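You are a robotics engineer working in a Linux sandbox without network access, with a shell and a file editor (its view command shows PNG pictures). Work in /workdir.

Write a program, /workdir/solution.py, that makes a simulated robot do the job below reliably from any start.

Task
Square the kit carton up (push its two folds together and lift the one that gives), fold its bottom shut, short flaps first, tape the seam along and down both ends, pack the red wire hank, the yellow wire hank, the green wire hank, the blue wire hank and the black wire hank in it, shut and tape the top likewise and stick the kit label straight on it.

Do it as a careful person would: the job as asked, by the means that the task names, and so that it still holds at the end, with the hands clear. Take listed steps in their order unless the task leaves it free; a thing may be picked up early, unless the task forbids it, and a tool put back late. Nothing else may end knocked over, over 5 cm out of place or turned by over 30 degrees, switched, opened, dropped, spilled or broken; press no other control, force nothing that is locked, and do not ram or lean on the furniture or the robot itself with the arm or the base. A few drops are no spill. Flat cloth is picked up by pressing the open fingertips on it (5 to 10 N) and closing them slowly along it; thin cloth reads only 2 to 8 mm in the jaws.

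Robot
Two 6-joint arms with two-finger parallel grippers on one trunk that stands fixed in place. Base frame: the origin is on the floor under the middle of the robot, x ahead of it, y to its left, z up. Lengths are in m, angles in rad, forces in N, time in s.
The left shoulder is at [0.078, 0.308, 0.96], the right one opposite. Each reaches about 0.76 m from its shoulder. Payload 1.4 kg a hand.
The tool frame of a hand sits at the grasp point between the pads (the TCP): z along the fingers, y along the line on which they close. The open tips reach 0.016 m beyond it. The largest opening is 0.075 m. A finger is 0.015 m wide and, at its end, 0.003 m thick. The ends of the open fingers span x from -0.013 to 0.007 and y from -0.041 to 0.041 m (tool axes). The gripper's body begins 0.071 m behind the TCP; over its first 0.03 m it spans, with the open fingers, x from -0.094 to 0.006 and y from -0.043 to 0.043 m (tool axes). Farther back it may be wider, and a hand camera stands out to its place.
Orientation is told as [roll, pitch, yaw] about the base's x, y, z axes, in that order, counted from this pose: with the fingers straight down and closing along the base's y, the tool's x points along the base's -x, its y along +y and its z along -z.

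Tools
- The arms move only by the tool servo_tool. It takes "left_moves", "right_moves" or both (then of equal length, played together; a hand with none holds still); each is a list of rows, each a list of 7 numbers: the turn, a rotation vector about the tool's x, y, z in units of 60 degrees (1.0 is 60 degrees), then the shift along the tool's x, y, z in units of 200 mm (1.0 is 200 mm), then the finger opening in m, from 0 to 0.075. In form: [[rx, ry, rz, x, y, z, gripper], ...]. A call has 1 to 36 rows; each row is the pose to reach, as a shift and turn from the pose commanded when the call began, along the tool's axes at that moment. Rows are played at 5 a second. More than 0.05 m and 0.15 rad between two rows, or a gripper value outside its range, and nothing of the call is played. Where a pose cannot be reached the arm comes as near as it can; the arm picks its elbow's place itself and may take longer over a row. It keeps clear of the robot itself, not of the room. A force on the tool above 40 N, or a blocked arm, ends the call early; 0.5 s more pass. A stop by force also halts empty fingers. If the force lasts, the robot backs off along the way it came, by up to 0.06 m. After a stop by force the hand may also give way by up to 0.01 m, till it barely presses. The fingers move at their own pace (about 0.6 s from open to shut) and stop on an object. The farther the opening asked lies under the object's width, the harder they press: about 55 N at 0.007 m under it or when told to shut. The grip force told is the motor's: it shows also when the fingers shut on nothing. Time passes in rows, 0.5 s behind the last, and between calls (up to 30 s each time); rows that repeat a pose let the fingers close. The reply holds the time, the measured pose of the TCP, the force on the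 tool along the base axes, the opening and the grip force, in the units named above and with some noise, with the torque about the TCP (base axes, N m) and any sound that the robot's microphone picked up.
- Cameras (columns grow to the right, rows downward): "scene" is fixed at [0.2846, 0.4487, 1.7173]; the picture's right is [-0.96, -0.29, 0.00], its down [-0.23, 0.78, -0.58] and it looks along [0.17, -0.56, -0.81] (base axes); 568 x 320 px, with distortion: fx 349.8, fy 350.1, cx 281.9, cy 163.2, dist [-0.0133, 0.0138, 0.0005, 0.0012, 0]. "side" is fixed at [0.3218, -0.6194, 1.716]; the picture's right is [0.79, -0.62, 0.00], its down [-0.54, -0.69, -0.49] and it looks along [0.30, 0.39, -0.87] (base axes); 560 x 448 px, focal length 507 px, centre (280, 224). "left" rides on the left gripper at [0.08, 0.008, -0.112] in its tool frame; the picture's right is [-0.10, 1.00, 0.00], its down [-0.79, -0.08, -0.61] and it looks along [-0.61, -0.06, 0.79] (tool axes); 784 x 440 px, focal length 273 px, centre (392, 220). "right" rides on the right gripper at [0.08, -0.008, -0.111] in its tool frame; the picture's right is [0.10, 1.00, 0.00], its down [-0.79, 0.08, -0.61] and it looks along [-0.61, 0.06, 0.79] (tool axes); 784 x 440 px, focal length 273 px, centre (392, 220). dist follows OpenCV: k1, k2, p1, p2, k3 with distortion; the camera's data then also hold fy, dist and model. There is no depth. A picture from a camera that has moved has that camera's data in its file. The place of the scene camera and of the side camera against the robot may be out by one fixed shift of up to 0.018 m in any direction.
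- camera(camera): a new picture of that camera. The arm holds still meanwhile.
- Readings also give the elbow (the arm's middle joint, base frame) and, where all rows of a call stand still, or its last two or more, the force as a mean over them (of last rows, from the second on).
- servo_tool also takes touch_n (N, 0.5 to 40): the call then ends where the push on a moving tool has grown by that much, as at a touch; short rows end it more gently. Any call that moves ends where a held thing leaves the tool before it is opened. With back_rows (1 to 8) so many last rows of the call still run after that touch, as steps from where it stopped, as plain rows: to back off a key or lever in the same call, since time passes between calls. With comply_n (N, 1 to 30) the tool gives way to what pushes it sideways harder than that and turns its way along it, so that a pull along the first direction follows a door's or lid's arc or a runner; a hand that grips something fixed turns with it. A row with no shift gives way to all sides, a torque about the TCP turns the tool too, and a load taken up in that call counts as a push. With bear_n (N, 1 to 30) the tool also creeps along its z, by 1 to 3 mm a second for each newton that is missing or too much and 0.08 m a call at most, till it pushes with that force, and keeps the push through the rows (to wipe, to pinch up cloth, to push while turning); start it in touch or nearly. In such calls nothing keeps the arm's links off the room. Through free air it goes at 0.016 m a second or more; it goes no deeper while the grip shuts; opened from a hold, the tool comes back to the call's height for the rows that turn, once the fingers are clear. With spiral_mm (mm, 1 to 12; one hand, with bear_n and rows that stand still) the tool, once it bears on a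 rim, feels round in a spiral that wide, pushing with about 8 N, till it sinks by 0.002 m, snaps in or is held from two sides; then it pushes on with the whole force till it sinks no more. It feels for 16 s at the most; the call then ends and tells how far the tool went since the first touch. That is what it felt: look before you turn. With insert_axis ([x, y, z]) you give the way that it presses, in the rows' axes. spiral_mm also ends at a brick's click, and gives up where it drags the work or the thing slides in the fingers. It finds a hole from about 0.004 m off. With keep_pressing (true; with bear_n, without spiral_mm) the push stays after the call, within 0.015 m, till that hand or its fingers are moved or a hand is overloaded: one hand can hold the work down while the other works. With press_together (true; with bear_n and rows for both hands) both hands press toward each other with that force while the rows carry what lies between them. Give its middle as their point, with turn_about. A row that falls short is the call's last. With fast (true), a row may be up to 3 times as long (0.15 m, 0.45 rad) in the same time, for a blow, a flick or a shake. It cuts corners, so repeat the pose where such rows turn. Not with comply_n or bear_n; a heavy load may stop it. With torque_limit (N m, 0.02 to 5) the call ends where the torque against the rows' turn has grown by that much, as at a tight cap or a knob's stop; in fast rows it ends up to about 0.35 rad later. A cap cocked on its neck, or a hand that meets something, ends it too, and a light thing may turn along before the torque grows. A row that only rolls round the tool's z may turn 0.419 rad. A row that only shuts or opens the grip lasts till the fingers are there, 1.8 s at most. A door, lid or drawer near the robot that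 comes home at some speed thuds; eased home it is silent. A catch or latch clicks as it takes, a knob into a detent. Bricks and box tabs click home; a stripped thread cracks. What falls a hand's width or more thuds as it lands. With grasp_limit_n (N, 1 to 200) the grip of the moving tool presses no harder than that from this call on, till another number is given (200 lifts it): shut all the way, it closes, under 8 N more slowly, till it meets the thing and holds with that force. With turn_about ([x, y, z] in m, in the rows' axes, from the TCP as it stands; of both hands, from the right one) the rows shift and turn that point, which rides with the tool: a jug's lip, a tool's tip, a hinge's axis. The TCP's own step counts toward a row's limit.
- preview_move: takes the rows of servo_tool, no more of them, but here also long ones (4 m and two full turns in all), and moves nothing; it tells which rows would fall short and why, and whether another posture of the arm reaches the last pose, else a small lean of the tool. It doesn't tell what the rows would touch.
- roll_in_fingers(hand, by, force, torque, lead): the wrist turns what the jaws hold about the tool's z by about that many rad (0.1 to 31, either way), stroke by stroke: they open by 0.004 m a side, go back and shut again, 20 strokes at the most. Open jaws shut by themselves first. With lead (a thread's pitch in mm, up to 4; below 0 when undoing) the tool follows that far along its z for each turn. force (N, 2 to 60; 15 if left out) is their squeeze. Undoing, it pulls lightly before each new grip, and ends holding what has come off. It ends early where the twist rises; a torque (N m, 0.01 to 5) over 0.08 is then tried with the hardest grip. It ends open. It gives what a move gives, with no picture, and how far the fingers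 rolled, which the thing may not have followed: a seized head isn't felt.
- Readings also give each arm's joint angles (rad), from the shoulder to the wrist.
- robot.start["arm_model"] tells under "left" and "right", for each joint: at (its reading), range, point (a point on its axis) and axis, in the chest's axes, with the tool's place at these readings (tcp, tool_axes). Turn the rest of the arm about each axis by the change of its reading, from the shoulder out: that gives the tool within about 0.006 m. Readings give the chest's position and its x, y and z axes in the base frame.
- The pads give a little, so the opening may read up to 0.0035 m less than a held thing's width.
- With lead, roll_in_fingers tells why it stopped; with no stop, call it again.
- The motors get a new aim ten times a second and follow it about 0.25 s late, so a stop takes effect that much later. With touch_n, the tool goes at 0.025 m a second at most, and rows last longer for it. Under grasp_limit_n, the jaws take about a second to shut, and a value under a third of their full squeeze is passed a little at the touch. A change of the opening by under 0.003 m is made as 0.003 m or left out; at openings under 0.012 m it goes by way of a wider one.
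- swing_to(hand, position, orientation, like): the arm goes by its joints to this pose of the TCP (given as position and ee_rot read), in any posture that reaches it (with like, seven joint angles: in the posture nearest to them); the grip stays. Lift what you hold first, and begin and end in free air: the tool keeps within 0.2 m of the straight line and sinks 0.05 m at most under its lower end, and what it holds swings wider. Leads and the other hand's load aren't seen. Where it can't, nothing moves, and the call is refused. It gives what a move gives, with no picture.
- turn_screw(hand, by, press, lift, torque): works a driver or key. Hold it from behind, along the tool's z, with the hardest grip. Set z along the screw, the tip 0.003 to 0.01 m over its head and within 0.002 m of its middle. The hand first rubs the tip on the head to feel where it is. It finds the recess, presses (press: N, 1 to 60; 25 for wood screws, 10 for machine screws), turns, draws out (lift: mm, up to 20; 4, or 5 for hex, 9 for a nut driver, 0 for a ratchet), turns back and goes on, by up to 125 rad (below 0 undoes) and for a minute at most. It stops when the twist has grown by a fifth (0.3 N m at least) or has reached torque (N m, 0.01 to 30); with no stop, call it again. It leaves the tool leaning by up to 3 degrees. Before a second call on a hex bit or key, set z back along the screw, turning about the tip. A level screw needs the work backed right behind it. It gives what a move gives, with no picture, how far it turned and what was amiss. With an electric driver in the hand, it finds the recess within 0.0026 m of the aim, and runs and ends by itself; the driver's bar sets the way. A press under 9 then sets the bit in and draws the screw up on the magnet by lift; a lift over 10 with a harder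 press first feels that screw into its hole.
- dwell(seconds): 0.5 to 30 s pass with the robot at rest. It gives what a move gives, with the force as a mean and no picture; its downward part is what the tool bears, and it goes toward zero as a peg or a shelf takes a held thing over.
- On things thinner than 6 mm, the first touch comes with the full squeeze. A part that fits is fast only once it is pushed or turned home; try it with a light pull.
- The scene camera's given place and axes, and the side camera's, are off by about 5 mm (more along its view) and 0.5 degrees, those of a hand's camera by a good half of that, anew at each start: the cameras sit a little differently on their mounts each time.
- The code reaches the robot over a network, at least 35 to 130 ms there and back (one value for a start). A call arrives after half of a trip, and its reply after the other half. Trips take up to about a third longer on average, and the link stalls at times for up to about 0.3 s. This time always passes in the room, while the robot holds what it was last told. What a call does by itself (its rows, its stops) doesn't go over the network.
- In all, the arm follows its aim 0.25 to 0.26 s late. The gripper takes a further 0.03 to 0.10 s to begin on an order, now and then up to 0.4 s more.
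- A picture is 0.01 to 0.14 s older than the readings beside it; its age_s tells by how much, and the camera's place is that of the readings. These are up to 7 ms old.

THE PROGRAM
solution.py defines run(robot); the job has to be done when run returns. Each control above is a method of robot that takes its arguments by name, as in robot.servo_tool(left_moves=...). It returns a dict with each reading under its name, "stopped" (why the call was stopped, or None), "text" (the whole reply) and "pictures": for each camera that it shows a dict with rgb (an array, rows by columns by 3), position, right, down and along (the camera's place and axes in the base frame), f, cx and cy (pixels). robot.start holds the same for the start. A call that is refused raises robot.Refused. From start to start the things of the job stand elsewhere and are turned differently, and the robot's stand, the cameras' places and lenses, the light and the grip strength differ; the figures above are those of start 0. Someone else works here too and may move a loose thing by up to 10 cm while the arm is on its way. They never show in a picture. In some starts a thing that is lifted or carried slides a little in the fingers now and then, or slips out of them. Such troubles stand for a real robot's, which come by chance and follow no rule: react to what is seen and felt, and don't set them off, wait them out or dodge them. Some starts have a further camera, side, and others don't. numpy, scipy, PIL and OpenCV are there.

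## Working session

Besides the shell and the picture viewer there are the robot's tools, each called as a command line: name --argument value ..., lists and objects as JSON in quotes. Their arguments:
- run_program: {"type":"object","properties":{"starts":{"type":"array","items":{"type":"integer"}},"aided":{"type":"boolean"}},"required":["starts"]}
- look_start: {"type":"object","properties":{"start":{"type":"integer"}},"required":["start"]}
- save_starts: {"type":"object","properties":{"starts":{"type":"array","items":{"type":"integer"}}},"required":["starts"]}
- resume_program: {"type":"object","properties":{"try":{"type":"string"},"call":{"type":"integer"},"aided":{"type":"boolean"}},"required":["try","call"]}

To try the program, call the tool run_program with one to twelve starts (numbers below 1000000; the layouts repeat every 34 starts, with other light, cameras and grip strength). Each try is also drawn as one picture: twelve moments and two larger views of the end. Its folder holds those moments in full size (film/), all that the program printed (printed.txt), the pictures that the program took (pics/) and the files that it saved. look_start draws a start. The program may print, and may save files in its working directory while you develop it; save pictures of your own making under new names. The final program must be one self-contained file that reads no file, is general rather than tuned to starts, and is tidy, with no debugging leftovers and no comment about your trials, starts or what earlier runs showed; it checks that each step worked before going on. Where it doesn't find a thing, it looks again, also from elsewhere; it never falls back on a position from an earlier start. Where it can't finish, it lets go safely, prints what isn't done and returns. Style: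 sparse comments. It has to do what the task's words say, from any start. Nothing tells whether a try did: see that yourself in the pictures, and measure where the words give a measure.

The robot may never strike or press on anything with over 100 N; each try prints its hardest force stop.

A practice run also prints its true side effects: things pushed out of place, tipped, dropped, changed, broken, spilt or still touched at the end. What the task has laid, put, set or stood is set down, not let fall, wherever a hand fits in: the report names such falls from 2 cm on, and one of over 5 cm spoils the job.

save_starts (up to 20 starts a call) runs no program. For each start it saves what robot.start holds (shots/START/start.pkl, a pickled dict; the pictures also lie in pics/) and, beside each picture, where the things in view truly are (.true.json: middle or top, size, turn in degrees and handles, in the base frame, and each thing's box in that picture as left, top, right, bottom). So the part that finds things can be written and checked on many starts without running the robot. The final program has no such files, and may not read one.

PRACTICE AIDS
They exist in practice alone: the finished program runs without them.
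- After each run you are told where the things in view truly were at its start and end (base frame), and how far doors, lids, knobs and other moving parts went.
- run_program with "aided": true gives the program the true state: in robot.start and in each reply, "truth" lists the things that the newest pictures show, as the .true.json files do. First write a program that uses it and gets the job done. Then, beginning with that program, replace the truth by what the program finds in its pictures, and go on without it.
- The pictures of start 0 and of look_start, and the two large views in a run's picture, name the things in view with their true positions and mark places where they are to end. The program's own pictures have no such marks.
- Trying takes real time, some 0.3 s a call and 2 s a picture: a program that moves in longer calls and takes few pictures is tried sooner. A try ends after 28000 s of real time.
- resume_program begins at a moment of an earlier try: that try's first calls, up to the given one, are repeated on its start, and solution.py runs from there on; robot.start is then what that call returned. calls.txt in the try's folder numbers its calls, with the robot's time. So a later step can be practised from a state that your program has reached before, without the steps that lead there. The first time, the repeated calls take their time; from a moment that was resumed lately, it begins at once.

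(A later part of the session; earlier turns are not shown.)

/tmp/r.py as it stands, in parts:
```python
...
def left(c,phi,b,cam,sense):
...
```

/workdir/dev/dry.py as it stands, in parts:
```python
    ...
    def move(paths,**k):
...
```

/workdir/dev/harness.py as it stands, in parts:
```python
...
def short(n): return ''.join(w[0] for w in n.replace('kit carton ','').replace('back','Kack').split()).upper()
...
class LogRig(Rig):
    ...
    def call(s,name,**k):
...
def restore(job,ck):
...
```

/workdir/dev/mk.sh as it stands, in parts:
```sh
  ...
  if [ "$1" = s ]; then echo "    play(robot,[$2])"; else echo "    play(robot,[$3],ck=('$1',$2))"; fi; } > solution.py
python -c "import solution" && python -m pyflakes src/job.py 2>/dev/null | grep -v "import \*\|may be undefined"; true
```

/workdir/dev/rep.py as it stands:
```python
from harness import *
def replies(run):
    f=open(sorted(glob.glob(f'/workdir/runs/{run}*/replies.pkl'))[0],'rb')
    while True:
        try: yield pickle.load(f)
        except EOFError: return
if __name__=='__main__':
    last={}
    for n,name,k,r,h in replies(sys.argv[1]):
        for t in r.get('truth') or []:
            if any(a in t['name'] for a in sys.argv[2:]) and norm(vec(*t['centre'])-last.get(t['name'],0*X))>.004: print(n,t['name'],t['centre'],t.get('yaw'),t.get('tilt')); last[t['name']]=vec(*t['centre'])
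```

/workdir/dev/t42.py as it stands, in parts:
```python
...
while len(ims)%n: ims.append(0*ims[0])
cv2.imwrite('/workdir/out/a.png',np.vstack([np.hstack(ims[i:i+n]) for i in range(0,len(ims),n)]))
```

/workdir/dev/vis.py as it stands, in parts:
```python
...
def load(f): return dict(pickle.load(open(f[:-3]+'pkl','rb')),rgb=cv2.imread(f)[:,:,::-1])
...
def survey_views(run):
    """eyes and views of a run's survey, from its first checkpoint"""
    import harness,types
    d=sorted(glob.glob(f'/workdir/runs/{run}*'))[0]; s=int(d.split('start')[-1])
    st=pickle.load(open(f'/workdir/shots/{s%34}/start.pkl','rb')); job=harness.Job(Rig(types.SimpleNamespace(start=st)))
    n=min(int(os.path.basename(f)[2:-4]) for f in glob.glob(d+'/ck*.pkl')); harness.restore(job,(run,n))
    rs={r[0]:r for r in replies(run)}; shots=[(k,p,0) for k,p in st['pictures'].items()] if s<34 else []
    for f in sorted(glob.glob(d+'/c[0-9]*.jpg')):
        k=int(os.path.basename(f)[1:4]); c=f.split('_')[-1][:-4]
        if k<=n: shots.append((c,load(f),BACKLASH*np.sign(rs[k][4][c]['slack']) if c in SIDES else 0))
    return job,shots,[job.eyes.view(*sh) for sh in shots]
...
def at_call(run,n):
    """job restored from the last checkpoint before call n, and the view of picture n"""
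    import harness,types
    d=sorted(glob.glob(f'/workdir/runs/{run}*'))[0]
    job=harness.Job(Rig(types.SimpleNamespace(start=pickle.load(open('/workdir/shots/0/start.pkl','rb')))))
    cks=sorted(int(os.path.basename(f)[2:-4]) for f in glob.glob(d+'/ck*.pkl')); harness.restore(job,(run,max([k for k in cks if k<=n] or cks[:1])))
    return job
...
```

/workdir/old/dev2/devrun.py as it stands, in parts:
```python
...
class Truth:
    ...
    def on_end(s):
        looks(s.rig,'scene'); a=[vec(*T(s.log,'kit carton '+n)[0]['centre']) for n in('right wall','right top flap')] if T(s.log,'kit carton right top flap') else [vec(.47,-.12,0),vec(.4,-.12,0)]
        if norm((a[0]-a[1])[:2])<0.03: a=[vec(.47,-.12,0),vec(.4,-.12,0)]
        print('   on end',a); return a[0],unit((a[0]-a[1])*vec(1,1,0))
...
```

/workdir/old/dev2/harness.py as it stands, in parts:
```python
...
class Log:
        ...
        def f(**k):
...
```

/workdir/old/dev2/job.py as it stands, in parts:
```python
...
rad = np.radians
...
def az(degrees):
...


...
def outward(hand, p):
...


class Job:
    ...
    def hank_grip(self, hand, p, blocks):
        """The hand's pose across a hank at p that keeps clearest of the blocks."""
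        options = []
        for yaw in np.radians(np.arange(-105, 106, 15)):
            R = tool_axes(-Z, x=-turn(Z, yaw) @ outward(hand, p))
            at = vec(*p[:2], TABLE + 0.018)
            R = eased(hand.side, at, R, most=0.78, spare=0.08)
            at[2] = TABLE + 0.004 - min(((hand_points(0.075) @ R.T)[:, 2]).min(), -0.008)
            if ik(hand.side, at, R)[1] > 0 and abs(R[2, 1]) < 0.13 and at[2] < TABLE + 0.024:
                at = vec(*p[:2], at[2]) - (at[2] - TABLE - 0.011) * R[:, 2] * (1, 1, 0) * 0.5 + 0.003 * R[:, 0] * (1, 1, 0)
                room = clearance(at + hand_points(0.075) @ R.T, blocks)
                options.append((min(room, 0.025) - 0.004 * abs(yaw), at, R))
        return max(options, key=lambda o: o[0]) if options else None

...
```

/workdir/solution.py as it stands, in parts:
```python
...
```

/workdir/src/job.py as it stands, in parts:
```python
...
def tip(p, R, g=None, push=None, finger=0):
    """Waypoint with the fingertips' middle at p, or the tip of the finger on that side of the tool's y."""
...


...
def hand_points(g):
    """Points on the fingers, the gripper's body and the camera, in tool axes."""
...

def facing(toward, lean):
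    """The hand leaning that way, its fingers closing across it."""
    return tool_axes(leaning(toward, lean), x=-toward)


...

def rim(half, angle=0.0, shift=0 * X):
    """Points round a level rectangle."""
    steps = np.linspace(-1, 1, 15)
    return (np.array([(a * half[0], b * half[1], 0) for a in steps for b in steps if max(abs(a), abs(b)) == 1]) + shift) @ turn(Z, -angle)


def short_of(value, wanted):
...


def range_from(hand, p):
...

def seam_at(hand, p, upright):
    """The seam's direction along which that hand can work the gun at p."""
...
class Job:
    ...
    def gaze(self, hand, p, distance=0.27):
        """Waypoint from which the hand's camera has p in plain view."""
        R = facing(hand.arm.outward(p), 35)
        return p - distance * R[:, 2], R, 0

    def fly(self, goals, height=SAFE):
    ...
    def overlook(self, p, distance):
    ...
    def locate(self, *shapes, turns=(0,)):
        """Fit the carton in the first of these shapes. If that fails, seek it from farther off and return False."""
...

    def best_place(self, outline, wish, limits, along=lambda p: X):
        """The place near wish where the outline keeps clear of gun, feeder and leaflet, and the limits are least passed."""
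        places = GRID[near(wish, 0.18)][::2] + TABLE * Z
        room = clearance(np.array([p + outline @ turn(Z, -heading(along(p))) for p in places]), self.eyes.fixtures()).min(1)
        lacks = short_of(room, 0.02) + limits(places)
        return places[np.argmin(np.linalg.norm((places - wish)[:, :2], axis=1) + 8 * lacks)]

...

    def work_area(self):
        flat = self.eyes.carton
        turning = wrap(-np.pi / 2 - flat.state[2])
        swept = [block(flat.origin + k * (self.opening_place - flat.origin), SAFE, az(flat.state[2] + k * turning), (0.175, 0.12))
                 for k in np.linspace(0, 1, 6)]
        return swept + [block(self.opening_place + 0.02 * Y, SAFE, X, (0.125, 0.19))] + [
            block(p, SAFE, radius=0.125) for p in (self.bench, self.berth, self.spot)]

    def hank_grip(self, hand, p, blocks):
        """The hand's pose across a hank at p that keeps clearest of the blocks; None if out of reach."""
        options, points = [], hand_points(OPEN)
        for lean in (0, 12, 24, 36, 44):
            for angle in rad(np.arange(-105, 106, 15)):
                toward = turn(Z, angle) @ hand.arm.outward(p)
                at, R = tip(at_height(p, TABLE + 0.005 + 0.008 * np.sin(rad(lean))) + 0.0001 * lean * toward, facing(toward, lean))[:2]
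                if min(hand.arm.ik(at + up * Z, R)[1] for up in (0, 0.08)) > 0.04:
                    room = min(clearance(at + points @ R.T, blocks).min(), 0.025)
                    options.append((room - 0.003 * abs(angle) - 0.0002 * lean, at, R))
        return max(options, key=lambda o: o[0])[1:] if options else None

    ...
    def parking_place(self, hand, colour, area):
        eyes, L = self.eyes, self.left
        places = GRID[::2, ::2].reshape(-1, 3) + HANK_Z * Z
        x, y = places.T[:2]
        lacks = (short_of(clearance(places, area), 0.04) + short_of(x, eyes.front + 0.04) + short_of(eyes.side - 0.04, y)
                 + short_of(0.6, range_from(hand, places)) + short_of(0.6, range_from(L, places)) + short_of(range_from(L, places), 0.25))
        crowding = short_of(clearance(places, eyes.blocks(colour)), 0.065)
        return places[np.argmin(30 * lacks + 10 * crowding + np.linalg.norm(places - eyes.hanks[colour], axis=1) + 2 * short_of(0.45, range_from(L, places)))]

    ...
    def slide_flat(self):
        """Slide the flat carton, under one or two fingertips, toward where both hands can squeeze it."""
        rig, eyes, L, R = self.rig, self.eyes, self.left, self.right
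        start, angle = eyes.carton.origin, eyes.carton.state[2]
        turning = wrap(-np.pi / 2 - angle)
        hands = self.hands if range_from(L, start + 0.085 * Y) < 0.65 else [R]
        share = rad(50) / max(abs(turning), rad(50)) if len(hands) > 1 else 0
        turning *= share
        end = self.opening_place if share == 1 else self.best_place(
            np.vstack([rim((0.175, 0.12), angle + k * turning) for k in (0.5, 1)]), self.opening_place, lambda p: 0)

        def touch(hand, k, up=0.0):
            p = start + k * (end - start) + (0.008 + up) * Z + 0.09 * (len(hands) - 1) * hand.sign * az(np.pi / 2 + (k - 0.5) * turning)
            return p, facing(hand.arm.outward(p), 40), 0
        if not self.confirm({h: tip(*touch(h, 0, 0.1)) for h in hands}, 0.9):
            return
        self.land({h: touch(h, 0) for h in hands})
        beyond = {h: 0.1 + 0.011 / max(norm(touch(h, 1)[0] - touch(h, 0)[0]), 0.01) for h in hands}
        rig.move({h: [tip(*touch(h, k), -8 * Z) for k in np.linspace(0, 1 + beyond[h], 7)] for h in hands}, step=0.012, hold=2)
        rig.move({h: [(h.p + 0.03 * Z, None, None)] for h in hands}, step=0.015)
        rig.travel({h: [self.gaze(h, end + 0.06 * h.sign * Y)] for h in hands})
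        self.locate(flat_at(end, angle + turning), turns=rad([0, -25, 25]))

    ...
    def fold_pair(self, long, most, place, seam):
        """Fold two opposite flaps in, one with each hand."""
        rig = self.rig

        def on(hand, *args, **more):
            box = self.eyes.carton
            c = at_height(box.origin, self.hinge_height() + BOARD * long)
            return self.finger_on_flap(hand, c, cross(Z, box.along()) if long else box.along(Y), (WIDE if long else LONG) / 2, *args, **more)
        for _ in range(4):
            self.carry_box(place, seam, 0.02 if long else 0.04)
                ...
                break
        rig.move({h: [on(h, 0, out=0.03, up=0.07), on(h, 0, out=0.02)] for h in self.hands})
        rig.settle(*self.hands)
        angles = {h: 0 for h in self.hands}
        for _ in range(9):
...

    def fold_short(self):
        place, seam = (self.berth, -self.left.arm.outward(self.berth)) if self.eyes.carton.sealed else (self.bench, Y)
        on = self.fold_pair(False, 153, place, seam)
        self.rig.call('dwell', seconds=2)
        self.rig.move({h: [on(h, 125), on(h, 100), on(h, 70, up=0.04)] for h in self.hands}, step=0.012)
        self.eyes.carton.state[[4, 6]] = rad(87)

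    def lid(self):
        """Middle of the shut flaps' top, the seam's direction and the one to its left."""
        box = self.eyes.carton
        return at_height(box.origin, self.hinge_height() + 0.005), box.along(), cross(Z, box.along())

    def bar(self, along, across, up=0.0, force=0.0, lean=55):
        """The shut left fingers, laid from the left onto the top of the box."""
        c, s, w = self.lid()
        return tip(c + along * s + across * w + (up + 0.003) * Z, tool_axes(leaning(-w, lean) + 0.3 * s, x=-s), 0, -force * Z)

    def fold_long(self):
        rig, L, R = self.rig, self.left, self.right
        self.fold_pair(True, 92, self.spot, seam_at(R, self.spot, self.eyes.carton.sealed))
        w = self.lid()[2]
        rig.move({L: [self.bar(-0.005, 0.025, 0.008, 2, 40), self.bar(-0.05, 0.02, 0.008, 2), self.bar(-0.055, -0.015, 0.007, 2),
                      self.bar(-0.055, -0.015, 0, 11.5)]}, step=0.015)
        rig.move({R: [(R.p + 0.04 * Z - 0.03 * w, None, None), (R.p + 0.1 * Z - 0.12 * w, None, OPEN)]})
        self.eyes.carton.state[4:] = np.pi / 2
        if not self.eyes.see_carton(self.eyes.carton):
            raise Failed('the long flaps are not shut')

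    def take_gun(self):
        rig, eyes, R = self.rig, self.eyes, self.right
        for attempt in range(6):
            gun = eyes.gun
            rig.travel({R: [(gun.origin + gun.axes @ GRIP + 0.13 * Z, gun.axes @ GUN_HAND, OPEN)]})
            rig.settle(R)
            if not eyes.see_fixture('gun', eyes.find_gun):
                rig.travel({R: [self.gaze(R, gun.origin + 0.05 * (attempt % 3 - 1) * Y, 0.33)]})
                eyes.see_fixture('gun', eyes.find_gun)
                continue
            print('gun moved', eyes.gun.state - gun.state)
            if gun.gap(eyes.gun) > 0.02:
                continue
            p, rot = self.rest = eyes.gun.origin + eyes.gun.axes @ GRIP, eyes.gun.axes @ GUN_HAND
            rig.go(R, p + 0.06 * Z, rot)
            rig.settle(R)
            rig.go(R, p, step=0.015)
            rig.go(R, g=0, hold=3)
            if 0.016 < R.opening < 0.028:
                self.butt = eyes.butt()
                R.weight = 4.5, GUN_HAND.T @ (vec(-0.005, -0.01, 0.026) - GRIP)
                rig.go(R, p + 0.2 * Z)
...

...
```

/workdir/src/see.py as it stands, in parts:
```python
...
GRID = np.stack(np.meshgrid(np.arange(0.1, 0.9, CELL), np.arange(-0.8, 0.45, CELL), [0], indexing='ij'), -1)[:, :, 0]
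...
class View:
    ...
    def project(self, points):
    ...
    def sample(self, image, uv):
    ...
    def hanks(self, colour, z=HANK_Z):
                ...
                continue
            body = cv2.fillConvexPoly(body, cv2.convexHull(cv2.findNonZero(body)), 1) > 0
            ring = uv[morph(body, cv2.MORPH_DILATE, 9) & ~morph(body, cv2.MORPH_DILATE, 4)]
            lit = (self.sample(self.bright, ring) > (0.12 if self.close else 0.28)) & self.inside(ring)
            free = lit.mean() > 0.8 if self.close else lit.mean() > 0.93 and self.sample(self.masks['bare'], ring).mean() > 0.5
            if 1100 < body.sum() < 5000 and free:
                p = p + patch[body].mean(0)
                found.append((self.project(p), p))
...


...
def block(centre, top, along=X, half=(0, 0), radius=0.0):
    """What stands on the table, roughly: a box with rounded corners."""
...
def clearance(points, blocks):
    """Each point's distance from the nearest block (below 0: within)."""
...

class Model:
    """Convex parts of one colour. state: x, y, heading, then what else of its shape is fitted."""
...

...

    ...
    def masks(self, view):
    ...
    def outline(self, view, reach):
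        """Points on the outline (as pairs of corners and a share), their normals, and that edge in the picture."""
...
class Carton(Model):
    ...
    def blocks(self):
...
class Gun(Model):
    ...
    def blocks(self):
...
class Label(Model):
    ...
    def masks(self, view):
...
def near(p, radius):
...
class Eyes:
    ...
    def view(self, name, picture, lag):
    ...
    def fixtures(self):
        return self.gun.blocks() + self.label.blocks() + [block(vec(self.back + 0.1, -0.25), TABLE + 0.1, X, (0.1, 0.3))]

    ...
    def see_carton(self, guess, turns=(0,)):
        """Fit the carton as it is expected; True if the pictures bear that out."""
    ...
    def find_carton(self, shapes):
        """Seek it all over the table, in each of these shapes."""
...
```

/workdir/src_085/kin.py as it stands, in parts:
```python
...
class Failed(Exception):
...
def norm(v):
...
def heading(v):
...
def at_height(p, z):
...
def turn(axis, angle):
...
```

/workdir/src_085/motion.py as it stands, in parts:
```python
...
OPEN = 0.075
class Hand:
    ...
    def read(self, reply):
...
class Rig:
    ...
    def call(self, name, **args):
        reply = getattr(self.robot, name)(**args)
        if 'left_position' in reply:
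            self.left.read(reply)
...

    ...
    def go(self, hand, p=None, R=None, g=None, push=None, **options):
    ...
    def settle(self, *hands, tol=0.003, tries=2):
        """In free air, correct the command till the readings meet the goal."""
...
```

```bash
cd /workdir/dev && python - <<'EOF'
from rep import *
for n,name,k,r,h in replies('086_start20'):
    if 369<=n<=376:
        print(n,r['left_position'],r['left_wrist_force'],{short(t['name']):t['now'] for t in r['truth'] if 'now' in t and 'top' in t['name']})
print([t for t in r['truth'] if 'top flap' in t['name'] or 'hank' in t['name']])
EOF
cd ..; grep -h "fold_pair:454" runs/086_start17/log.txt runs/086_start12/log.txt runs/086_start20/log.txt | sed 's/ o0.0 / /g;s/\([^0-9]\)0\.\([0-9]\)/\1.\2/g; s/[LR]\[[^]]*\]//g; s/C\[.*//; s/ t[0-9.]* fold_pair:454//' | cut -c1-150; grep -h "fold_short:462" runs/086_start*/log.txt | grep -o "|.*"
```

```text
369 [0.4437, -0.0484, 0.9001] [1.1, 0.8, 4.5] {'KTF': 0.5, 'FTF': -1.4, 'LTF': 87.7, 'RTF': 83.2}
370 [0.4452, -0.051, 0.9049] [-0.1, 1.4, -4.7] {'KTF': 0.5, 'FTF': -1.4, 'LTF': 87.7, 'RTF': 83.2}
371 [0.4482, -0.0847, 0.9047] [-11.2, 17.3, 3.0] {'KTF': 18.6, 'FTF': 12.2, 'LTF': 87.7, 'RTF': 83.7}
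372 [0.4509, -0.0838, 0.8744] [-10.0, 18.9, 5.4] {'FTF': 20.4, 'KTF': 43.7, 'LTF': 87.7, 'RTF': 85.0}
373 [0.451, -0.0839, 0.8745] [-10.0, 17.7, 6.1] {'FTF': 19.5, 'KTF': 73.2, 'LTF': 88.8, 'RTF': 88.2}
374 [0.4512, -0.0842, 0.8745] [-9.5, 17.5, 4.6] {'FTF': 18.6, 'KTF': 90.3, 'LTF': 90.1, 'RTF': 90.0}
375 [0.4475, -0.1081, 0.8467] [-5.9, 26.2, 25.2] {'KTF': 90.3, 'FTF': 7.5, 'LTF': 90.1, 'RTF': 90.0}
376 [0.3714, -0.1233, 0.7631] [-1.8, 0.6, 1.2] {'KTF': 41.2, 'LTF': 87.7, 'FTF': 7.5, 'RTF': 84.6}
[{'name': 'wire hank', 'centre': [0.464, -0.203, 0.759], 'size': [0.05, 0.061, 0.026], 'yaw': 156.0, 'tilt': 7, 'foot_top_z': [0.742, 0.775]}, {'name': 'wire hank', 'centre': [0.464, -0.275, 0.76], 'size': [0.054, 0.059, 0.026], 'yaw': 13.0, 'tilt': 8, 'foot_top_z': [0.743, 0.777]}, {'name': 'wire hank', 'centre': [0.472, -0.236, 0.779], 'size': [0.065, 0.046, 0.026], 'yaw': -53.0, 'tilt': 8, 'foot_top_z': [0.761, 0.797]}, {'name': 'kit carton back top flap', 'centre': [0.494, -0.289, 0.86], 'handles': [[0.49, -0.272, 0.88]], 'moves': 'turns', 'axis': [-0.98, -0.2, 0.0], 'pivot': [0.499, -0.312, 0.833], 'now': 41.2, 'shut_open': [90.0, 0.0]}, {'name': 'kit carton left top flap', 'centre': [0.42, -0.256, 0.831], 'handles': [[0.447, -0.251, 0.832]], 'moves': 'turns', 'axis': [-0.19, 0.98, 0.0], 'pivot': [0.385, -0.263, 0.829], 'now': 87.7, 'shut_open': [90.0, 0.0]}, {'name': 'kit carton front top flap', 'centre': [0.473, -0.176, 0.868], 'handles': [[0.473, -0.179, 0.895]], 'moves': 'turns', 'axis': [0.98, 0.2, 0.0], 'pivot': [0.472, -0.171, 0.833], 'now': 7.5, 'shut_open': [90.0, 0.0]}, {'name': 'kit carton right top flap', 'centre': [0.55, -0.228, 0.832], 'handles': [[0.523, -0.233, 0.835]], 'moves': 'turns', 'axis': [0.19, -0.98, 0.0], 'pivot': [0.585, -0.221, 0.829], 'now': 84.6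, 'shut_open': [90.0, 0.0]}]
#156   F[-9. 11. 0.] e[0 1 -6][1 1 0]  F[8. -7. 5.] e[0 -5 -2][-1 0 0]  | LBF=41 RBF=35 
#157   F[2. 2. 7.] e[-2 5 -12][1 1 1]  F[1. -4. 7.] e[0 -6 -7][-2 0 -1]  | FBF=-1 LBF=87 RBF=82
#158   F[-9. 6. -0.] e[0 6 -15][2 1 0]  F[-9. -0. 1.] e[-3 -4 -8][-1 1 0]  | LBF=127 RBF=121
#159   F[-10. 8. 1.] e[-1 8 -2][1 1 0]  F[-8. 0. 4.] e[-4 -8 -3][-1 1 0]  | LBF=154 RBF=156
#186   F[-10. 14. -1.] e[1 3 -2][1 0 0]  F[9. -10. 5.] e[-2 -5 -1][-1 1 -1]  | FBF=20 KBF=18
#187   F[-7. 12. 4.] e[2 4 -6][1 0 1]  F[4. -7. 7.] e[-2 -5 -3][-1 1 -1]  | FBF=45 KBF=43
#188   F[1. 4. 9.] e[1 6 -9][2 1 1]  F[0. -5. 9.] e[-2 -6 -7][-1 1 -1]  | FBF=73 KBF=73
#189   F[3. 2. 15.] e[2 9 -3][2 1 1]  F[4. -6. 16.] e[-2 -10 -1][-2 1 -1]  | FBF=90 KBF=90
#393   F[-8. 10. 1.] e[-1 3 -7][1 0 0]  F[20. -5. 3.] e[4 -9 -8][-2 0 0]  | LTF=46 RTF=22 
#394   F[-5. 9. 4.] e[-5 7 -13][2 2 0]  F[16. -3. 5.] e[4 -10 -2][-2 -1 -1]  | LTF=87 RTF=69
#395   F[-4. 6. 2.] e[-6 8 -14][2 2 0]  F[9. 2. 3.] e[0 -4 0][-1 0 -1]  | LTF=123 RTF=116
#396   F[-4. 7. 3.] e[-5 4 -3][1 1 0]  F[10. 5. 2.] e[0 -5 -1][0 0 -1]  | LTF=145 RTF=158
#422   F[-9. 15. 3.] e[1 4 0][0 0 0]  F[7. -8. 2.] e[-2 -6 -2][-1 0 -1]  | FTF=17 KTF=17
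#423   F[-9. 14. 6.] e[3 12 -5][2 1 1]  F[8. -7. 6.] e[-1 -5 -3][-1 0 -1]  | FTF=36 KTF=43 LTF=86 
#424   F[-6. 11. 6.] e[3 9 -10][2 0 1]  F[1. -4. 8.] e[-2 -6 -8][-1 1 -1]  | FTF=72 KTF=72 LTF=89
#425   F[4. 2. 15.] e[3 13 -4][3 1 1]  F[1. -4. 14.] e[-1 -10 -3][-2 1 -1]  | FTF=90 KTF=90
#110   F[-8. 12. 0.] e[0 -2 -3][0 0 0]  F[10. -7. 4.] e[2 -3 -3][-1 0 0]  | LBF=40 RBF=39 
#111   F[0. 2. 7.] e[-1 2 -7][1 1 0]  F[0. -4. 7.] e[1 -6 -5][-1 0 -1]  | LBF=82 RBF=78
#112   F[-8. 6. 1.] e[-2 5 -9][1 1 0]  F[-3. -0. 5.] e[1 -5 -3][-1 0 -1]  | LBF=124 RBF=116
#113   F[-7. 7. 1.] e[-2 10 -2][1 1 0]  F[2. 1. 8.] e[0 -7 -1][-1 0 0]  | LBF=159 RBF=152
#140   F[-11. 13. -1.] e[-1 1 -1][0 0 0]  F[10. -7. 5.] e[0 -3 -1][0 0 0]  | FBF=23 KBF=18 
#141   F[-10. 13. 2.] e[0 0 -5][0 1 0]  F[2. -7. 8.] e[0 -5 -1][-1 0 0]  | FBF=50 KBF=39
#142   F[-0. 5. 9.] e[0 3 -7][1 1 1]  F[-2. -4. 8.] e[0 -3 -6][-1 1 0]  | FBF=73 KBF=70 RBF=89
#143   F[2. 1. 14.] e[0 6 -3][1 1 1]  F[3. -4. 13.] e[0 -7 -3][-1 1 -1]  | FBF=90 KBF=90 RBF=91
#124   F[-6. 10. 2.] e[1 -1 -2][0 0 0]  F[9. -6. 4.] e[-1 -4 -5][-1 1 0]  | LBF=42 RBF=40
#125   F[1. 2. 7.] e[-1 2 -9][1 1 1]  F[-0. -5. 8.] e[-1 -9 -7][-2 1 -1]  | LBF=86 RBF=84
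#126   F[-8. 6. 0.] e[0 6 -12][2 1 0]  F[-6. -1. 2.] e[-3 -4 -5][-1 1 0]  | LBF=127 RBF=118
#127   F[-7. 7. 2.] e[0 8 0][1 1 0]  F[-5. -0. 6.] e[-3 -6 -1][-1 1 0]  | LBF=156 RBF=151
#155   F[-11. 16. -0.] e[2 4 0][0 0 1]  F[11. -10. 5.] e[-1 -5 -2][-1 0 0]  | FBF=21 KBF=18
#156   F[-10. 13. 2.] e[2 1 -5][0 0 0]  F[6. -6. 8.] e[-1 -4 -3][-1 0 0]  | FBF=52 KBF=43
#157   F[0. 4. 8.] e[2 4 -10][1 0 1]  F[0. -5. 10.] e[-1 -5 -5][-1 1 -1]  | FBF=78 KBF=71 RBF=89
#158   F[2. 2. 14.] e[3 8 -1][1 1 1]  F[0. -4. 14.] e[-1 -9 -1][-2 1 -1]  | FBF=90 KBF=90
#342   F[-8. 8. 4.] e[0 -3 -1][0 0 0]  F[20. -4. 3.] e[3 -4 -6][-1 0 0]  | LTF=40 RTF=38
#343   F[-5. 4. 6.] e[-3 -1 -4][0 1 -1]  F[16. -3. 3.] e[6 -7 -5][-1 -1 0]  | LTF=80 RTF=79
#344   F[-4. 4. 3.] e[-7 2 -10][1 1 -1]  F[10. 2. 1.] e[-2 -5 -7][-1 1 0]  | LTF=124 RTF=120
#345   F[-4. 5. 3.] e[-6 0 -1][0 1 -1]  F[7. 4. 1.] e[-6 -3 1][0 2 0]  | LTF=153 RTF=145
#371   F[-11. 17. 3.] e[0 6 2][1 0 0]  F[12. -10. 3.] e[-1 -7 -5][-1 1 -1]  | FTF=12 KTF=19 
#372   F[-10. 19. 5.] e[0 26 -18][5 2 2]  F[6. -7. 4.] e[-1 -9 -5][-2 0 -1]  | FTF=20 KTF=44 LW=91 RTF=85 RW=91 
#373   F[1. -6. 9.] e[-1 -10 -9][-2 1 -1]  | KTF=73 RTF=88
#374   F[-0. -6. 14.] e[-1 -15 -2][-3 1 -1]  | KTF=90 LTF=90 RTF=90 
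| LBF=91 RBF=87
| LBF=89 RBF=91
| FTF=-2 LTF=83 RTF=91
| LBF=90 RBF=87
| LTF=88 RTF=83 C[0.479, -0.056, 0.787] yaw-46.0 tilt90
```

```bash
cd /workdir/dev && python - <<'EOF'
from rep import *
for run in ('086_start17','086_start20'):
    d=f'/workdir/runs/{run}'
    T={n:r.get('time_s') for n,name,k,r,h in replies(run)}; N={n:name for n,name,k,r,h in replies(run)}
    m={int(f.split('/')[-1][1:4]):os.path.getmtime(f) for f in glob.glob(d+'/c[0-9]*.jpg')}
    ks=sorted(m); print(run,len(ks),m[ks[-1]]-m[ks[0]])
    print(' pic gaps',np.percentile([m[b]-m[a] for a,b in zip(ks,ks[1:]) if b==a+1],[10,50,90]))
    A=np.array([(T[b]-T[a],b-a,m[b]-m[a]) for a,b in zip(ks,ks[1:]) if b>a+1 and T[a] and T[b]]); print(' sim,calls,real',A.sum(0),np.linalg.lstsq(A[:,:2],A[:,2],rcond=None)[0])
EOF
nproc; ls -la --time-style=full-iso ../runs/086_start17/{solution.py,log.txt,c002_left.jpg,c534_side.jpg}
```

```text
086_start17 197 1693.0674738883972
 pic gaps [0.752 1.09  1.511]
2
-rw-r--r-- 1 agent agent 113247 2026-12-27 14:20:55.846899260 +0000 ../runs/086_start17/c002_left.jpg
-rw-r--r-- 1 agent agent  88122 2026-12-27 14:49:08.914373122 +0000 ../runs/086_start17/c534_side.jpg
-rw-r--r-- 1 agent agent  43653 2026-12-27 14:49:12.021947781 +0000 ../runs/086_start17/log.txt
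-rw-r--r-- 1 agent agent    107 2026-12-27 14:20:48.796686473 +0000 ../runs/086_start17/solution.pyTraceback (most recent call last):
  File "<stdin>", line 8, in <module>
IndexError: too many indices for array: array is 1-dimensional, but 2 were indexed
```

```bash
cd /workdir/dev && python - <<'EOF'
from rep import *
for run in ('086_start17','086_start20'):
    d=f'/workdir/runs/{run}'
    T={};t=0
    for n,name,k,r,h in replies(run): t=r.get('time_s') or t; T[n]=t
    m={int(f.split('/')[-1][1:4]):os.path.getmtime(f) for f in glob.glob(d+'/c[0-9]*.jpg')}
    ks=sorted(m); print(run,len(ks),m[ks[-1]]-m[ks[0]])
    A=np.array([(T[b]-T[a],b-a,m[b]-m[a]) for a,b in zip(ks,ks[1:]) if b>a+1]); print(' sim,calls,real',A.sum(0),np.linalg.lstsq(A[:,:2],A[:,2],rcond=None)[0])
    print([(a,int(T[b]-T[a]),int(m[b]-m[a])) for a,b in zip(ks,ks[1:]) if m[b]-m[a]>30])
EOF
```

```text
086_start17 197 1693.0674738883972
 sim,calls,real [ 754.2    398.    1542.673] [ 2.406 -0.476]
[(18, 16, 40), (34, 19, 33), (53, 17, 35), (69, 18, 36), (101, 46, 99), (134, 16, 33), (151, 21, 30), (182, 16, 36), (223, 38, 119), (241, 22, 47), (279, 16, 30), (306, 19, 34), (325, 17, 30), (344, 18, 32), (389, 21, 39), (419, 15, 41), (448, 37, 113), (465, 20, 30), (508, 16, 38), (522, 21, 40)]
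086_start20 137 1277.390439748764
 sim,calls,real [ 579.2    287.    1149.289] [ 2.668 -1.178]
[(18, 15, 38), (39, 20, 32), (72, 48, 101), (105, 16, 35), (121, 20, 38), (151, 17, 34), (179, 38, 113), (196, 19, 42), (216, 15, 36), (231, 16, 37), (257, 19, 36), (274, 17, 32), (292, 18, 33), (310, 17, 34), (338, 22, 38), (368, 16, 36)]
```

```bash
cd /workdir && f(){ sed 's/ o0.0 / /g;s/\([^0-9]\)0\.\([0-9]\)/\1.\2/g; s/ o.02[0-9]*//; s/ t[0-9.]* / /;s/{.heard.: //' | cut -c1-210; }; sed -n '/^#43[5-8] /,/^#466/p' runs/086_start17/log.txt | grep -v "cam [a-z]*$" | grep -v "take_gun\|Gun\|gun moved" | f; echo; sed -n '/^#22[4-9] /,/^#242/p' runs/086_start17/log.txt | tail -16 | f
```

```text
butt [135.    423.    151.165] [137.   421.   149.73]
#447 tape:549  R[.531 -.126 1.066] F[15. -2. 0.] e[-2 3 4][1 0 0]
butt [130.    421.    145.293]
#449 tape:551  R[.571 -.125 .985] F[-19. 0. -8.] e[0 -1 -4][0 1 0]
#450 tape:552  R[.571 -.125 .987] F[-18. 0. -8.] e[0 -1 -3][0 0 0]
#451 brace:548  L[.417 -.146 .84 ] F[-5. 4. 14.] e[10 5 -7][1 0 2]
#452 roll:543  R[.552 -.126 .994] F[21. -0. -1.] e[-1 0 4][0 -1 0]
roller .113 .0 -.056
#453 roll:543  R[.502 -.13 1.062] F[15. -2. -0.] e[-2 3 6][2 -1 1] 'rip'}
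roller .092 .009 .018
#454 roll:543  R[.46 -.141 1.041] F[11. -0. 5.] e[-9 2 -2][0 3 0] 'rip'}  | FTF=90
roller .042 .002 -.005
#455 roll:543  R[.42 -.147 1.038] F[7. 1. 5.] e[-9 3 -2][0 3 0] 'rip'}
roller .012 .001 -.005
#456 tape:562  L[.385 -.085 .84 ] F[-1. 1. 16.] e[-6 3 -8][0 1 -1]
#457 roll:543  R[.342 -.159 1.026] F[7. 0. 5.] e[-7 2 -1][1 2 0] 'rip, rip'}
roller -.038 .001 -.005
#458 roll:543  R[.27 -.169 1.011] F[6. 1. 4.] e[-5 2 -2][1 2 0] 'rip'}
roller -.085 -.0 -.006
#459 roll:543  R[.207 -.178 1.005] F[4. 0. -2.] e[-6 2 -1][1 3 0] 'rip'}
roller -.14 .001 -.005
#460 brace:548  L[.382 -.088 .84 ] F[-1. 1. 16.] e[-10 1 -7][0 1 -2]
#461 roll:543  R[.23 -.181 .924] F[-5. -4. 2.] e[3 -2 -2][-1 0 -1]
roller -.111 -.014 -.081
#462 roll:543  R[.259 -.166 .953] F[-14. 1. -5.] e[-2 1 3][2 0 1] 'snap, rip, snap'}
roller -.113 .007 -.074
#463 tape:573  R[.266 -.171 1.07 ] F[-5. 1. -9.] e[1 -1 1][0 -1 0]
#464 tape:574  L[.377 .036 .974] F[-1. -1. -4.] e[3 0 3][0 -1 0]
heard 2 butt [135.    420.    150.675]
#466 put_gun_back:517  R[.488 -.643 .873] F[6. -8. -5.] e[0 0 -13][0 0 0]

#233 roll:543  R[.341 -.128 1.096] F[6. -3. 7.] e[-6 1 0][1 2 0] 'rip, rip'}
roller -.037 .003 -.003
#234 roll:543  R[.267 -.125 1.081] F[3. -4. 6.] e[-5 2 0][1 1 1] 'rip'}
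roller -.084 .003 -.003
#235 roll:543  R[.202 -.124 1.071] F[3. -4. -1.] e[-7 2 -3][1 3 1] 'rip'}
roller -.143 .003 -.008
#236 brace:548  L[.395 -.07 .909] F[1. 2. 13.] e[-7 1 -6][0 1 -2]
#237 roll:543  R[.224 -.129 .992] F[-2. 0. 1.] e[0 -1 -2][-1 0 0] 'rip'}
roller -.112 -.008 -.08
#238 roll:543  R[.257 -.122 1.023] F[-11. 4. -8.] e[-2 3 5][1 -1 1] 'snap'}  | C[.47, -.06, .856] yaw-180.0 tilt90
roller -.111 .009 -.071
#239 tape:573  R[.261 -.128 1.138] F[-5. 6. -10.] e[-1 2 1][0 -1 0]
#240 tape:574  L[.409 .056 1.042] F[0. -1. -4.] e[3 0 4][0 -1 0]  | LW=89
#241 cam right
heard 1 butt [135.    418.    144.976]
#242 put_gun_back:517  R[.486 -.642 .889] F[13. -15. -4.] e[1 -2 3][-1 -1 0]
```

```bash
cd /workdir/dev && cat > off.py <<'EOF'
"""Offline: a job as it was at a checkpoint, and the views of that run."""
from rep import *
import types
def job_at(run,ck):
    st=pickle.load(open('/workdir/shots/0/start.pkl','rb')); J=Job(Rig(types.SimpleNamespace(start=st))); restore(J,(run,ck)); return J
def views(J,run,a,b,*cams):
    out=[]
    for f in sorted(glob.glob(f'/workdir/runs/{run}/c[0-9]*.pkl')):
        n,cam=f.split('/')[-1][1:-4].split('_')
        if a<=int(n)<=b and (not cams or cam in cams):
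            p=pickle.load(open(f,'rb')); p['rgb']=cv2.imread(f[:-3]+'jpg')[:,:,::-1].copy(); v=J.eyes.view(cam,p,0); v.rgb,v.n=p['rgb'],int(n); out.append(v)
    return out
def patch(v,o,a,b,na,nb):
    P=o+np.linspace(0,1,na)[None,:,None]*a+np.linspace(0,1,nb)[:,None,None]*b; uv=v.project(P).astype('f4')
    return cv2.remap(v.rgb,uv[...,0],uv[...,1],cv2.INTER_LINEAR)
EOF
cat > t43.py <<'EOF'
from off import *
ims=[]
for run,ck in (('086_start12',198),('086_start17',258),('086_start17',481),('086_start20',211)):
    J=job_at(run,ck); c,s,w=J.lid(); row=[]
    for v in views(J,run,ck-3,ck,'right','left'):
        e=-1 if v.name=='right' else 1
        im=patch(v,c+e*.1*s+.08*w+.01*Z,-.16*w,-.11*Z,320,220); row.append(im)
        L=np.log(im.astype(float)+4); r,b=L[...,0]-L[...,1]-v.tint[0],L[...,2]-L[...,1]-v.tint[1]
        f=lambda x0,x1:np.round([r[40:90,x0:x1].mean(),b[40:90,x0:x1].mean(),im[40:90,x0:x1,1].mean()/v.tint[2]],2)
        print(run,ck,v.name,f(50,85),f(145,175),f(235,270))
    ims.append(np.vstack(row))
cv2.imwrite('/workdir/out/a.png',np.hstack(ims)[:,:,::-1])
EOF
python t43.py
```

```text
086_start12 198 left [ 0.27 -0.45  0.22] [ 0.33 -0.54  0.42] [ 0.28 -0.5   0.3 ]
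086_start12 198 right [ 0.23 -0.52  0.2 ] [ 0.47 -0.98  0.18] [ 0.23 -0.5   0.2 ]
086_start17 258 left [-0.07  0.07  0.16] [ 0.33 -0.68  0.37] [ 0.22 -0.35  0.42]
086_start17 258 right [ 0.17 -0.46  0.1 ] [ 0.54 -0.88  0.07] [ 0.19 -0.49  0.1 ]
086_start17 481 left [ 0.24 -0.49  0.31] [ 0.24 -0.33  0.49] [ 0.22 -0.39  0.41]
086_start17 481 right [ 0.2  -0.47  0.1 ] [ 0.21 -0.47  0.1 ] [ 0.2  -0.48  0.09]
086_start20 211 left [ 0.24 -0.46  0.23] [ 0.25 -0.35  0.39] [ 0.35 -0.69  0.4 ]
086_start20 211 right [ 0.23 -0.34  0.08] [ 0.4  -0.5   0.07] [ 0.22 -0.35  0.07]
```

View /workdir/out/a.png

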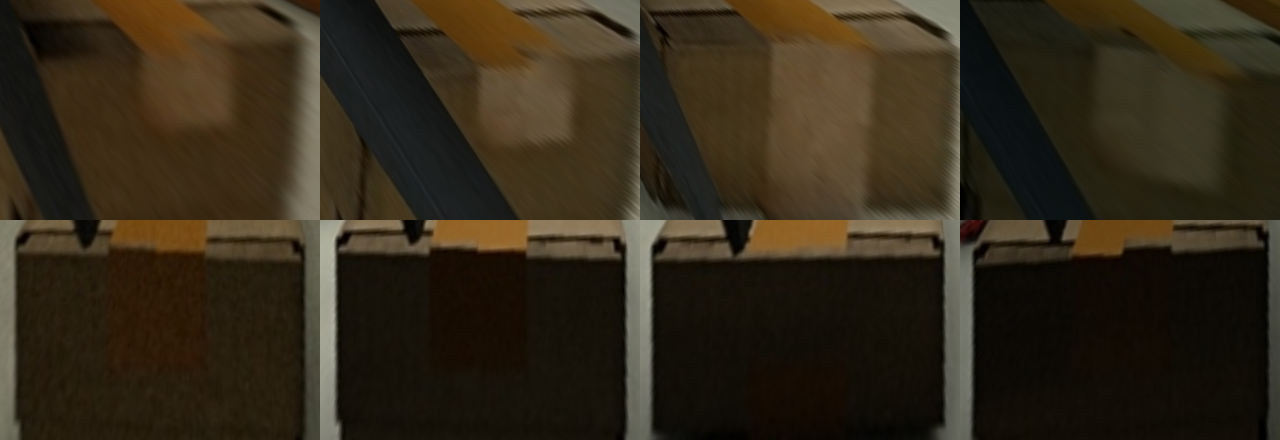

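```bash
cd /workdir && cp -r src src_086 && python - <<'EOF'
import re
p='src/job.py'; t=open(p).read()
def sub(a,b,n=1):
    global t
    assert t.count(a)>=1,a
    assert n==0 or t.count(a)==n,(t.count(a),a)
    t=t.replace(a,b)
sub('''def facing(toward, lean):''','''def room(p, R, g, blocks):
    """How far the hand keeps from these blocks."""
    return clearance(p + hand_points(g) @ R.T, blocks).min()


def facing(toward, lean):''')
sub('''def rim(half, angle=0.0, shift=0 * X):
    """Points round a level rectangle."""
    steps = np.linspace(-1, 1, 15)
    return (np.array([(a * half[0], b * half[1], 0) for a in steps for b in steps if max(abs(a), abs(b)) == 1]) + shift) @ turn(Z, -angle)
''','''def sheet(half, angle=0.0):
    """Points all over a level rectangle."""
    steps = np.linspace(-1, 1, 11)
    return np.array([(a * half[0], b * half[1], 0) for a in steps for b in steps]) @ turn(Z, -angle)
''')
sub('''        R = facing(hand.arm.outward(p), 35)
        return p - distance * R[:, 2], R, 0
''','''        for lean in (35, 25, 15, 5, -5, -15):
            R = facing(hand.arm.outward(p), lean)
            if room(p - distance * R[:, 2], R, 0, BODY) > 0.025:
                break
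        return p - distance * R[:, 2], R, 0
''')
a=t.index('    def best_place'); b=t.index('    def work_area')
t=t[:a]+'''    def best_place(self, wish, outline, limits=lambda p: 0):
        """The place p near wish where outline(p) keeps clear of gun, feeder and leaflet, and the limits are least passed."""
        places = GRID[::2, ::2][near(wish, 0.18)[::2, ::2]] + TABLE * Z
        free = clearance(np.array([outline(p) for p in places]), self.eyes.fixtures()).min(1)
        lacks = short_of(free, 0.02) + limits(places)
        return places[np.argmin(np.linalg.norm((places - wish)[:, :2], axis=1) + 8 * lacks)]

    def plan(self):
        """Choose where to open the carton, to stand it up (bench), to fill it (berth) and to tape it (spot)."""
        front, L, R = max(self.eyes.front, 0.23), self.left, self.right
        flat = np.vstack([sheet((0.115, 0.17)), sheet((0.03, 0.02)) - 0.22 * Y, sheet((0.115, 0.03)) + 0.22 * Y + 0.06 * Z])
        self.opening_place = self.best_place(vec(0.45, -0.23, 0), lambda p: p + flat,
                                             lambda p: short_of(p[:, 0], front + 0.09) + short_of(p[:, 1], -0.28))
        box = np.array([r * az(a * np.pi / 16) for a in range(32) for r in (0.05, 0.125)])
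        self.bench = self.best_place(vec(0.4, -0.13, 0), lambda p: p + box, lambda p: short_of(p[:, 0], front + 0.1))
        self.berth = self.best_place(vec(0.41, -0.1, 0), lambda p: p + box,
                                     lambda p: short_of(p[:, 0], front + 0.1) + short_of(0.55, range_from(L, p)) / 4)
        taped = np.vstack([sheet((0.11, 0.08)), sheet((0.04, 0.03)) + 0.135 * X])
        self.spot = self.best_place(vec(0.46, -0.14, 0), lambda p: p + taped @ turn(Z, -heading(seam_at(R, p, True))), lambda p: (
            short_of(p[:, 0], front + 0.1) + short_of(-0.07, p[:, 1]) + np.abs(range_from(R, p) - 0.433) / 2))
        print('plan', self.opening_place, self.bench, self.berth, self.spot)

'''+t[b:]
sub('''        options, points = [], hand_points(OPEN)
        for lean in (0, 12, 24, 36, 44):
            for angle in rad(np.arange(-105, 106, 15)):
                toward = turn(Z, angle) @ hand.arm.outward(p)
                at, R = tip(at_height(p, TABLE + 0.005 + 0.008 * np.sin(rad(lean))) + 0.0001 * lean * toward, facing(toward, lean))[:2]
                if min(hand.arm.ik(at + up * Z, R)[1] for up in (0, 0.08)) > 0.04:
                    room = min(clearance(at + points @ R.T, blocks).min(), 0.025)
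                    options.append((room - 0.003 * abs(angle) - 0.0002 * lean, at, R))
''','''        options = []
        for lean, angle in product((-24, -12, 0, 12, 24, 36, 44), rad(np.arange(-105, 106, 15))):
            toward = turn(Z, angle) @ hand.arm.outward(p)
            at, R = tip(at_height(p, TABLE + 0.005 + 0.00013 * abs(lean)) + 0.0001 * lean * toward, facing(toward, lean))[:2]
            if min(hand.arm.ik(at + up * Z, R)[1] for up in (0, 0.08)) > 0.04:
                free = min(room(at, R, OPEN, blocks), 2 * room(at, R, OPEN, BODY) - 0.02, 0.025)
                options.append((free - 0.003 * abs(angle) - 0.0002 * abs(lean) - 0.003 * (lean < 0), at, R))
''')
sub("short_of(x, eyes.front + 0.04)","short_of(x, max(eyes.front + 0.04, 0.29))")
sub('''        end = self.opening_place if share == 1 else self.best_place(
            np.vstack([rim((0.175, 0.12), angle + k * turning) for k in (0.5, 1)]), self.opening_place, lambda p: 0)

        def touch(hand, k, up=0.0):
            p = start + k * (end - start) + (0.008 + up) * Z + 0.09 * (len(hands) - 1) * hand.sign * az(np.pi / 2 + (k - 0.5) * turning)
            return p, facing(hand.arm.outward(p), 40), 0
''','''        swept = {k: sheet((0.17, 0.115), angle + k * turning) for k in (0.4, 0.7, 1)}
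        end = self.opening_place if share == 1 else self.best_place(
            self.opening_place, lambda p: np.vstack([start + k * (p - start) + points for k, points in swept.items()]))

        def touch(hand, k, up=0.0):
            p = start + k * (end - start) + (0.008 + up) * Z + 0.09 * (len(hands) - 1) * hand.sign * az(np.pi / 2 + (k - 0.5) * turning)
            return p, facing(turn(Z, -hand.sign * skew[hand]) @ hand.arm.outward(p), 40), 0
        skew = {h: 0 for h in hands}
        for h in hands:
            while skew[h] < 1.2 and min(room(*tip(*touch(h, k))[:3], BODY) for k in (0, 0.6, 1.2)) < 0.025:
                skew[h] += 0.2
''')
a=t.index("        rig.move({h: [on(h, 0, out=0.03, up=0.07)"); b=t.index("    def fold_short")
t=t[:a]+'''        rig.move({h: [on(h, 0, out=0.03, up=0.07)] for h in self.hands})
        left_to_do = self.hands
        for _ in range(3):
            rig.move({h: [on(h, 0, out=0.02)] for h in left_to_do})
            rig.settle(*left_to_do)
            going = left_to_do
            for sweep in np.linspace(most / 16, most, 16).reshape(4, 4):
                if going:
                    rig.move({h: [on(h, a, min(a / 3, 6.5 if long else 5)) for a in sweep] for h in going}, step=0.012)
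                    going = [h for h in going if norm(h.pos - h.p) < 0.026]
            left_to_do = [h for h in left_to_do if h not in going]
            if not left_to_do:
                return on
        rig.move({h: [on(h, 0, out=0.02, up=0.02), on(h, 0, out=0.04, up=0.08)] for h in self.hands}, step=0.015)

'''+t[b:]
a=t.index("    def fold_short"); b=t.index("    def lid")
t=t[:a]+'''    def fold_short(self):
        """Fold the short flaps so far in that they spring back to level."""
        rig, eyes = self.rig, self.eyes
        place, seam = (self.berth, -self.left.arm.outward(self.berth)) if eyes.carton.sealed else (self.bench, Y)
        for _ in range(3):
            on = self.fold_pair(False, 157, place, seam)
            if on:
                rig.call('dwell', seconds=5)
                rig.move({h: [on(h, 125), on(h, 100), on(h, 70, up=0.04)] for h in self.hands}, step=0.012)
            folded = copy(eyes.carton)
            folded.state[[4, 6]] = rad(87)
            self.overlook(folded.origin, 0.27)
            self.locate(folded, eyes.carton)
            if eyes.carton.state[[4, 6]].min() > rad(76):
                return
        raise Failed('the short flaps do not stay folded')

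'''+t[b:]
a=t.index("    def fold_long"); b=t.index("    def take_gun")
t=t[:a]+'''    def fold_long(self):
        """Shut the long flaps and leave the left fingers lying across both."""
        rig, eyes, L, R = self.rig, self.eyes, self.left, self.right
        for _ in range(3):
            if self.fold_pair(True, 92, self.spot, seam_at(R, self.spot, eyes.carton.sealed)):
                w, shut = self.lid()[2], copy(eyes.carton)
                rig.move({L: [self.bar(-0.005, 0.025, 0.008, 2, 40), self.bar(-0.05, 0.02, 0.008, 2), self.bar(-0.055, -0.015, 0.007, 2),
                              self.bar(-0.055, -0.015, 0, 11.5)]}, step=0.015)
                rig.move({R: [(R.p + 0.04 * Z - 0.03 * w, None, None), (R.p + 0.1 * Z - 0.12 * w, None, OPEN)]})
                shut.state[4:] = np.pi / 2
                if eyes.see_carton(shut) and eyes.carton.state[4:].min() > rad(78):
                    return
                self.let_go_of_lid()
            self.sprung_open()
            if eyes.carton.state[[4, 6]].min() < rad(84) and eyes.carton.state[[5, 7]].max() < rad(25):
                self.fold_short()
        raise Failed('the long flaps cannot be shut')

    def let_go_of_lid(self):
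        L = self.left
        self.rig.move({L: [(L.p + 0.025 * Z, None, None), self.bar(-0.06, 0.18, 0.12, lean=35)]})

    def sprung_open(self):
        """Find the box again after its long flaps were let go."""
        shapes = [copy(self.eyes.carton) for _ in range(4)]
        for shape, angles in zip(shapes, product((45, 10), (45, 10))):
            shape.state[[5, 7]] = rad(angles)
        self.overlook(shapes[0].origin, 0.27)
        if not self.eyes.find_carton(shapes):
            self.locate(*shapes)

'''+t[b:]
open(p,'w').write(t)
p='src/see.py'; t=open(p).read()
sub('''class Model:''','''BODY = [block(vec(-0.135, 0), 0.86, X, (0.3, 1))] + [block(vec(0.06, 0.3 * side), 1.02, radius=0.056) for side in (1, -1)]


class Model:''')
sub("self.gun.blocks() + self.label.blocks() + [block(vec(self.back + 0.1, -0.25), TABLE + 0.1, X, (0.1, 0.3))]",
    "self.gun.blocks() + self.label.blocks() + BODY + [block(vec(self.back + 0.1, -0.25), TABLE + 0.1, X, (0.1, 0.3))]")
sub('''            body = cv2.fillConvexPoly(body, cv2.convexHull(cv2.findNonZero(body)), 1) > 0
''','''            body = cv2.fillConvexPoly(body, cv2.convexHull(cv2.findNonZero(body)), 1) > 0
            if not 1100 < body.sum() < 5000:
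                continue
''')
sub('''            free = lit.mean() > 0.8 if self.close else lit.mean() > 0.93 and self.sample(self.masks['bare'], ring).mean() > 0.5
            if 1100 < body.sum() < 5000 and free:
''','''            if lit.mean() > 0.8 if self.close else lit.mean() > 0.93 and self.sample(self.masks['bare'], ring).mean() > 0.5:
''')
open(p,'w').write(t)
EOF
cat dev/lay.py | head -20
```

```text
import json,glob,numpy as np,cv2,pickle,sys
sys.path.insert(0,'/workdir/dev')
from ortho import ortho
def things(s):
    out=[]
    for f in sorted(glob.glob(f'/workdir/shots/{s}/pics/*.true.json')):
        for t in json.load(open(f))['things']:
            if not any(t['name']==o['name'] and np.allclose(t.get('centre',t.get('top',0)),o.get('centre',o.get('top',0))) for o in out): out.append(t)
    return out
if __name__=='__main__':
  for k,rng in enumerate((range(0,18),range(18,34))):
    ims=[]
    for s in rng:
        st=pickle.load(open(f'/workdir/shots/{s}/start.pkl','rb')); res=0.004
        P=st['pictures']; im=ortho(P['scene'],x0=0.12,x1=0.92,y0=-0.8,y1=0.6,res=res)
        for n in('side','right'):
            if n in P:
                o=ortho(P[n],x0=0.12,x1=0.92,y0=-0.8,y1=0.6,res=res); m=im.sum(2)==0; im[m]=o[m]
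        im=im[:,:,::-1].copy(); px=lambda x,y:(int((0.6-y)/res),int((0.92-x)/res))
        for t in things(s):
```

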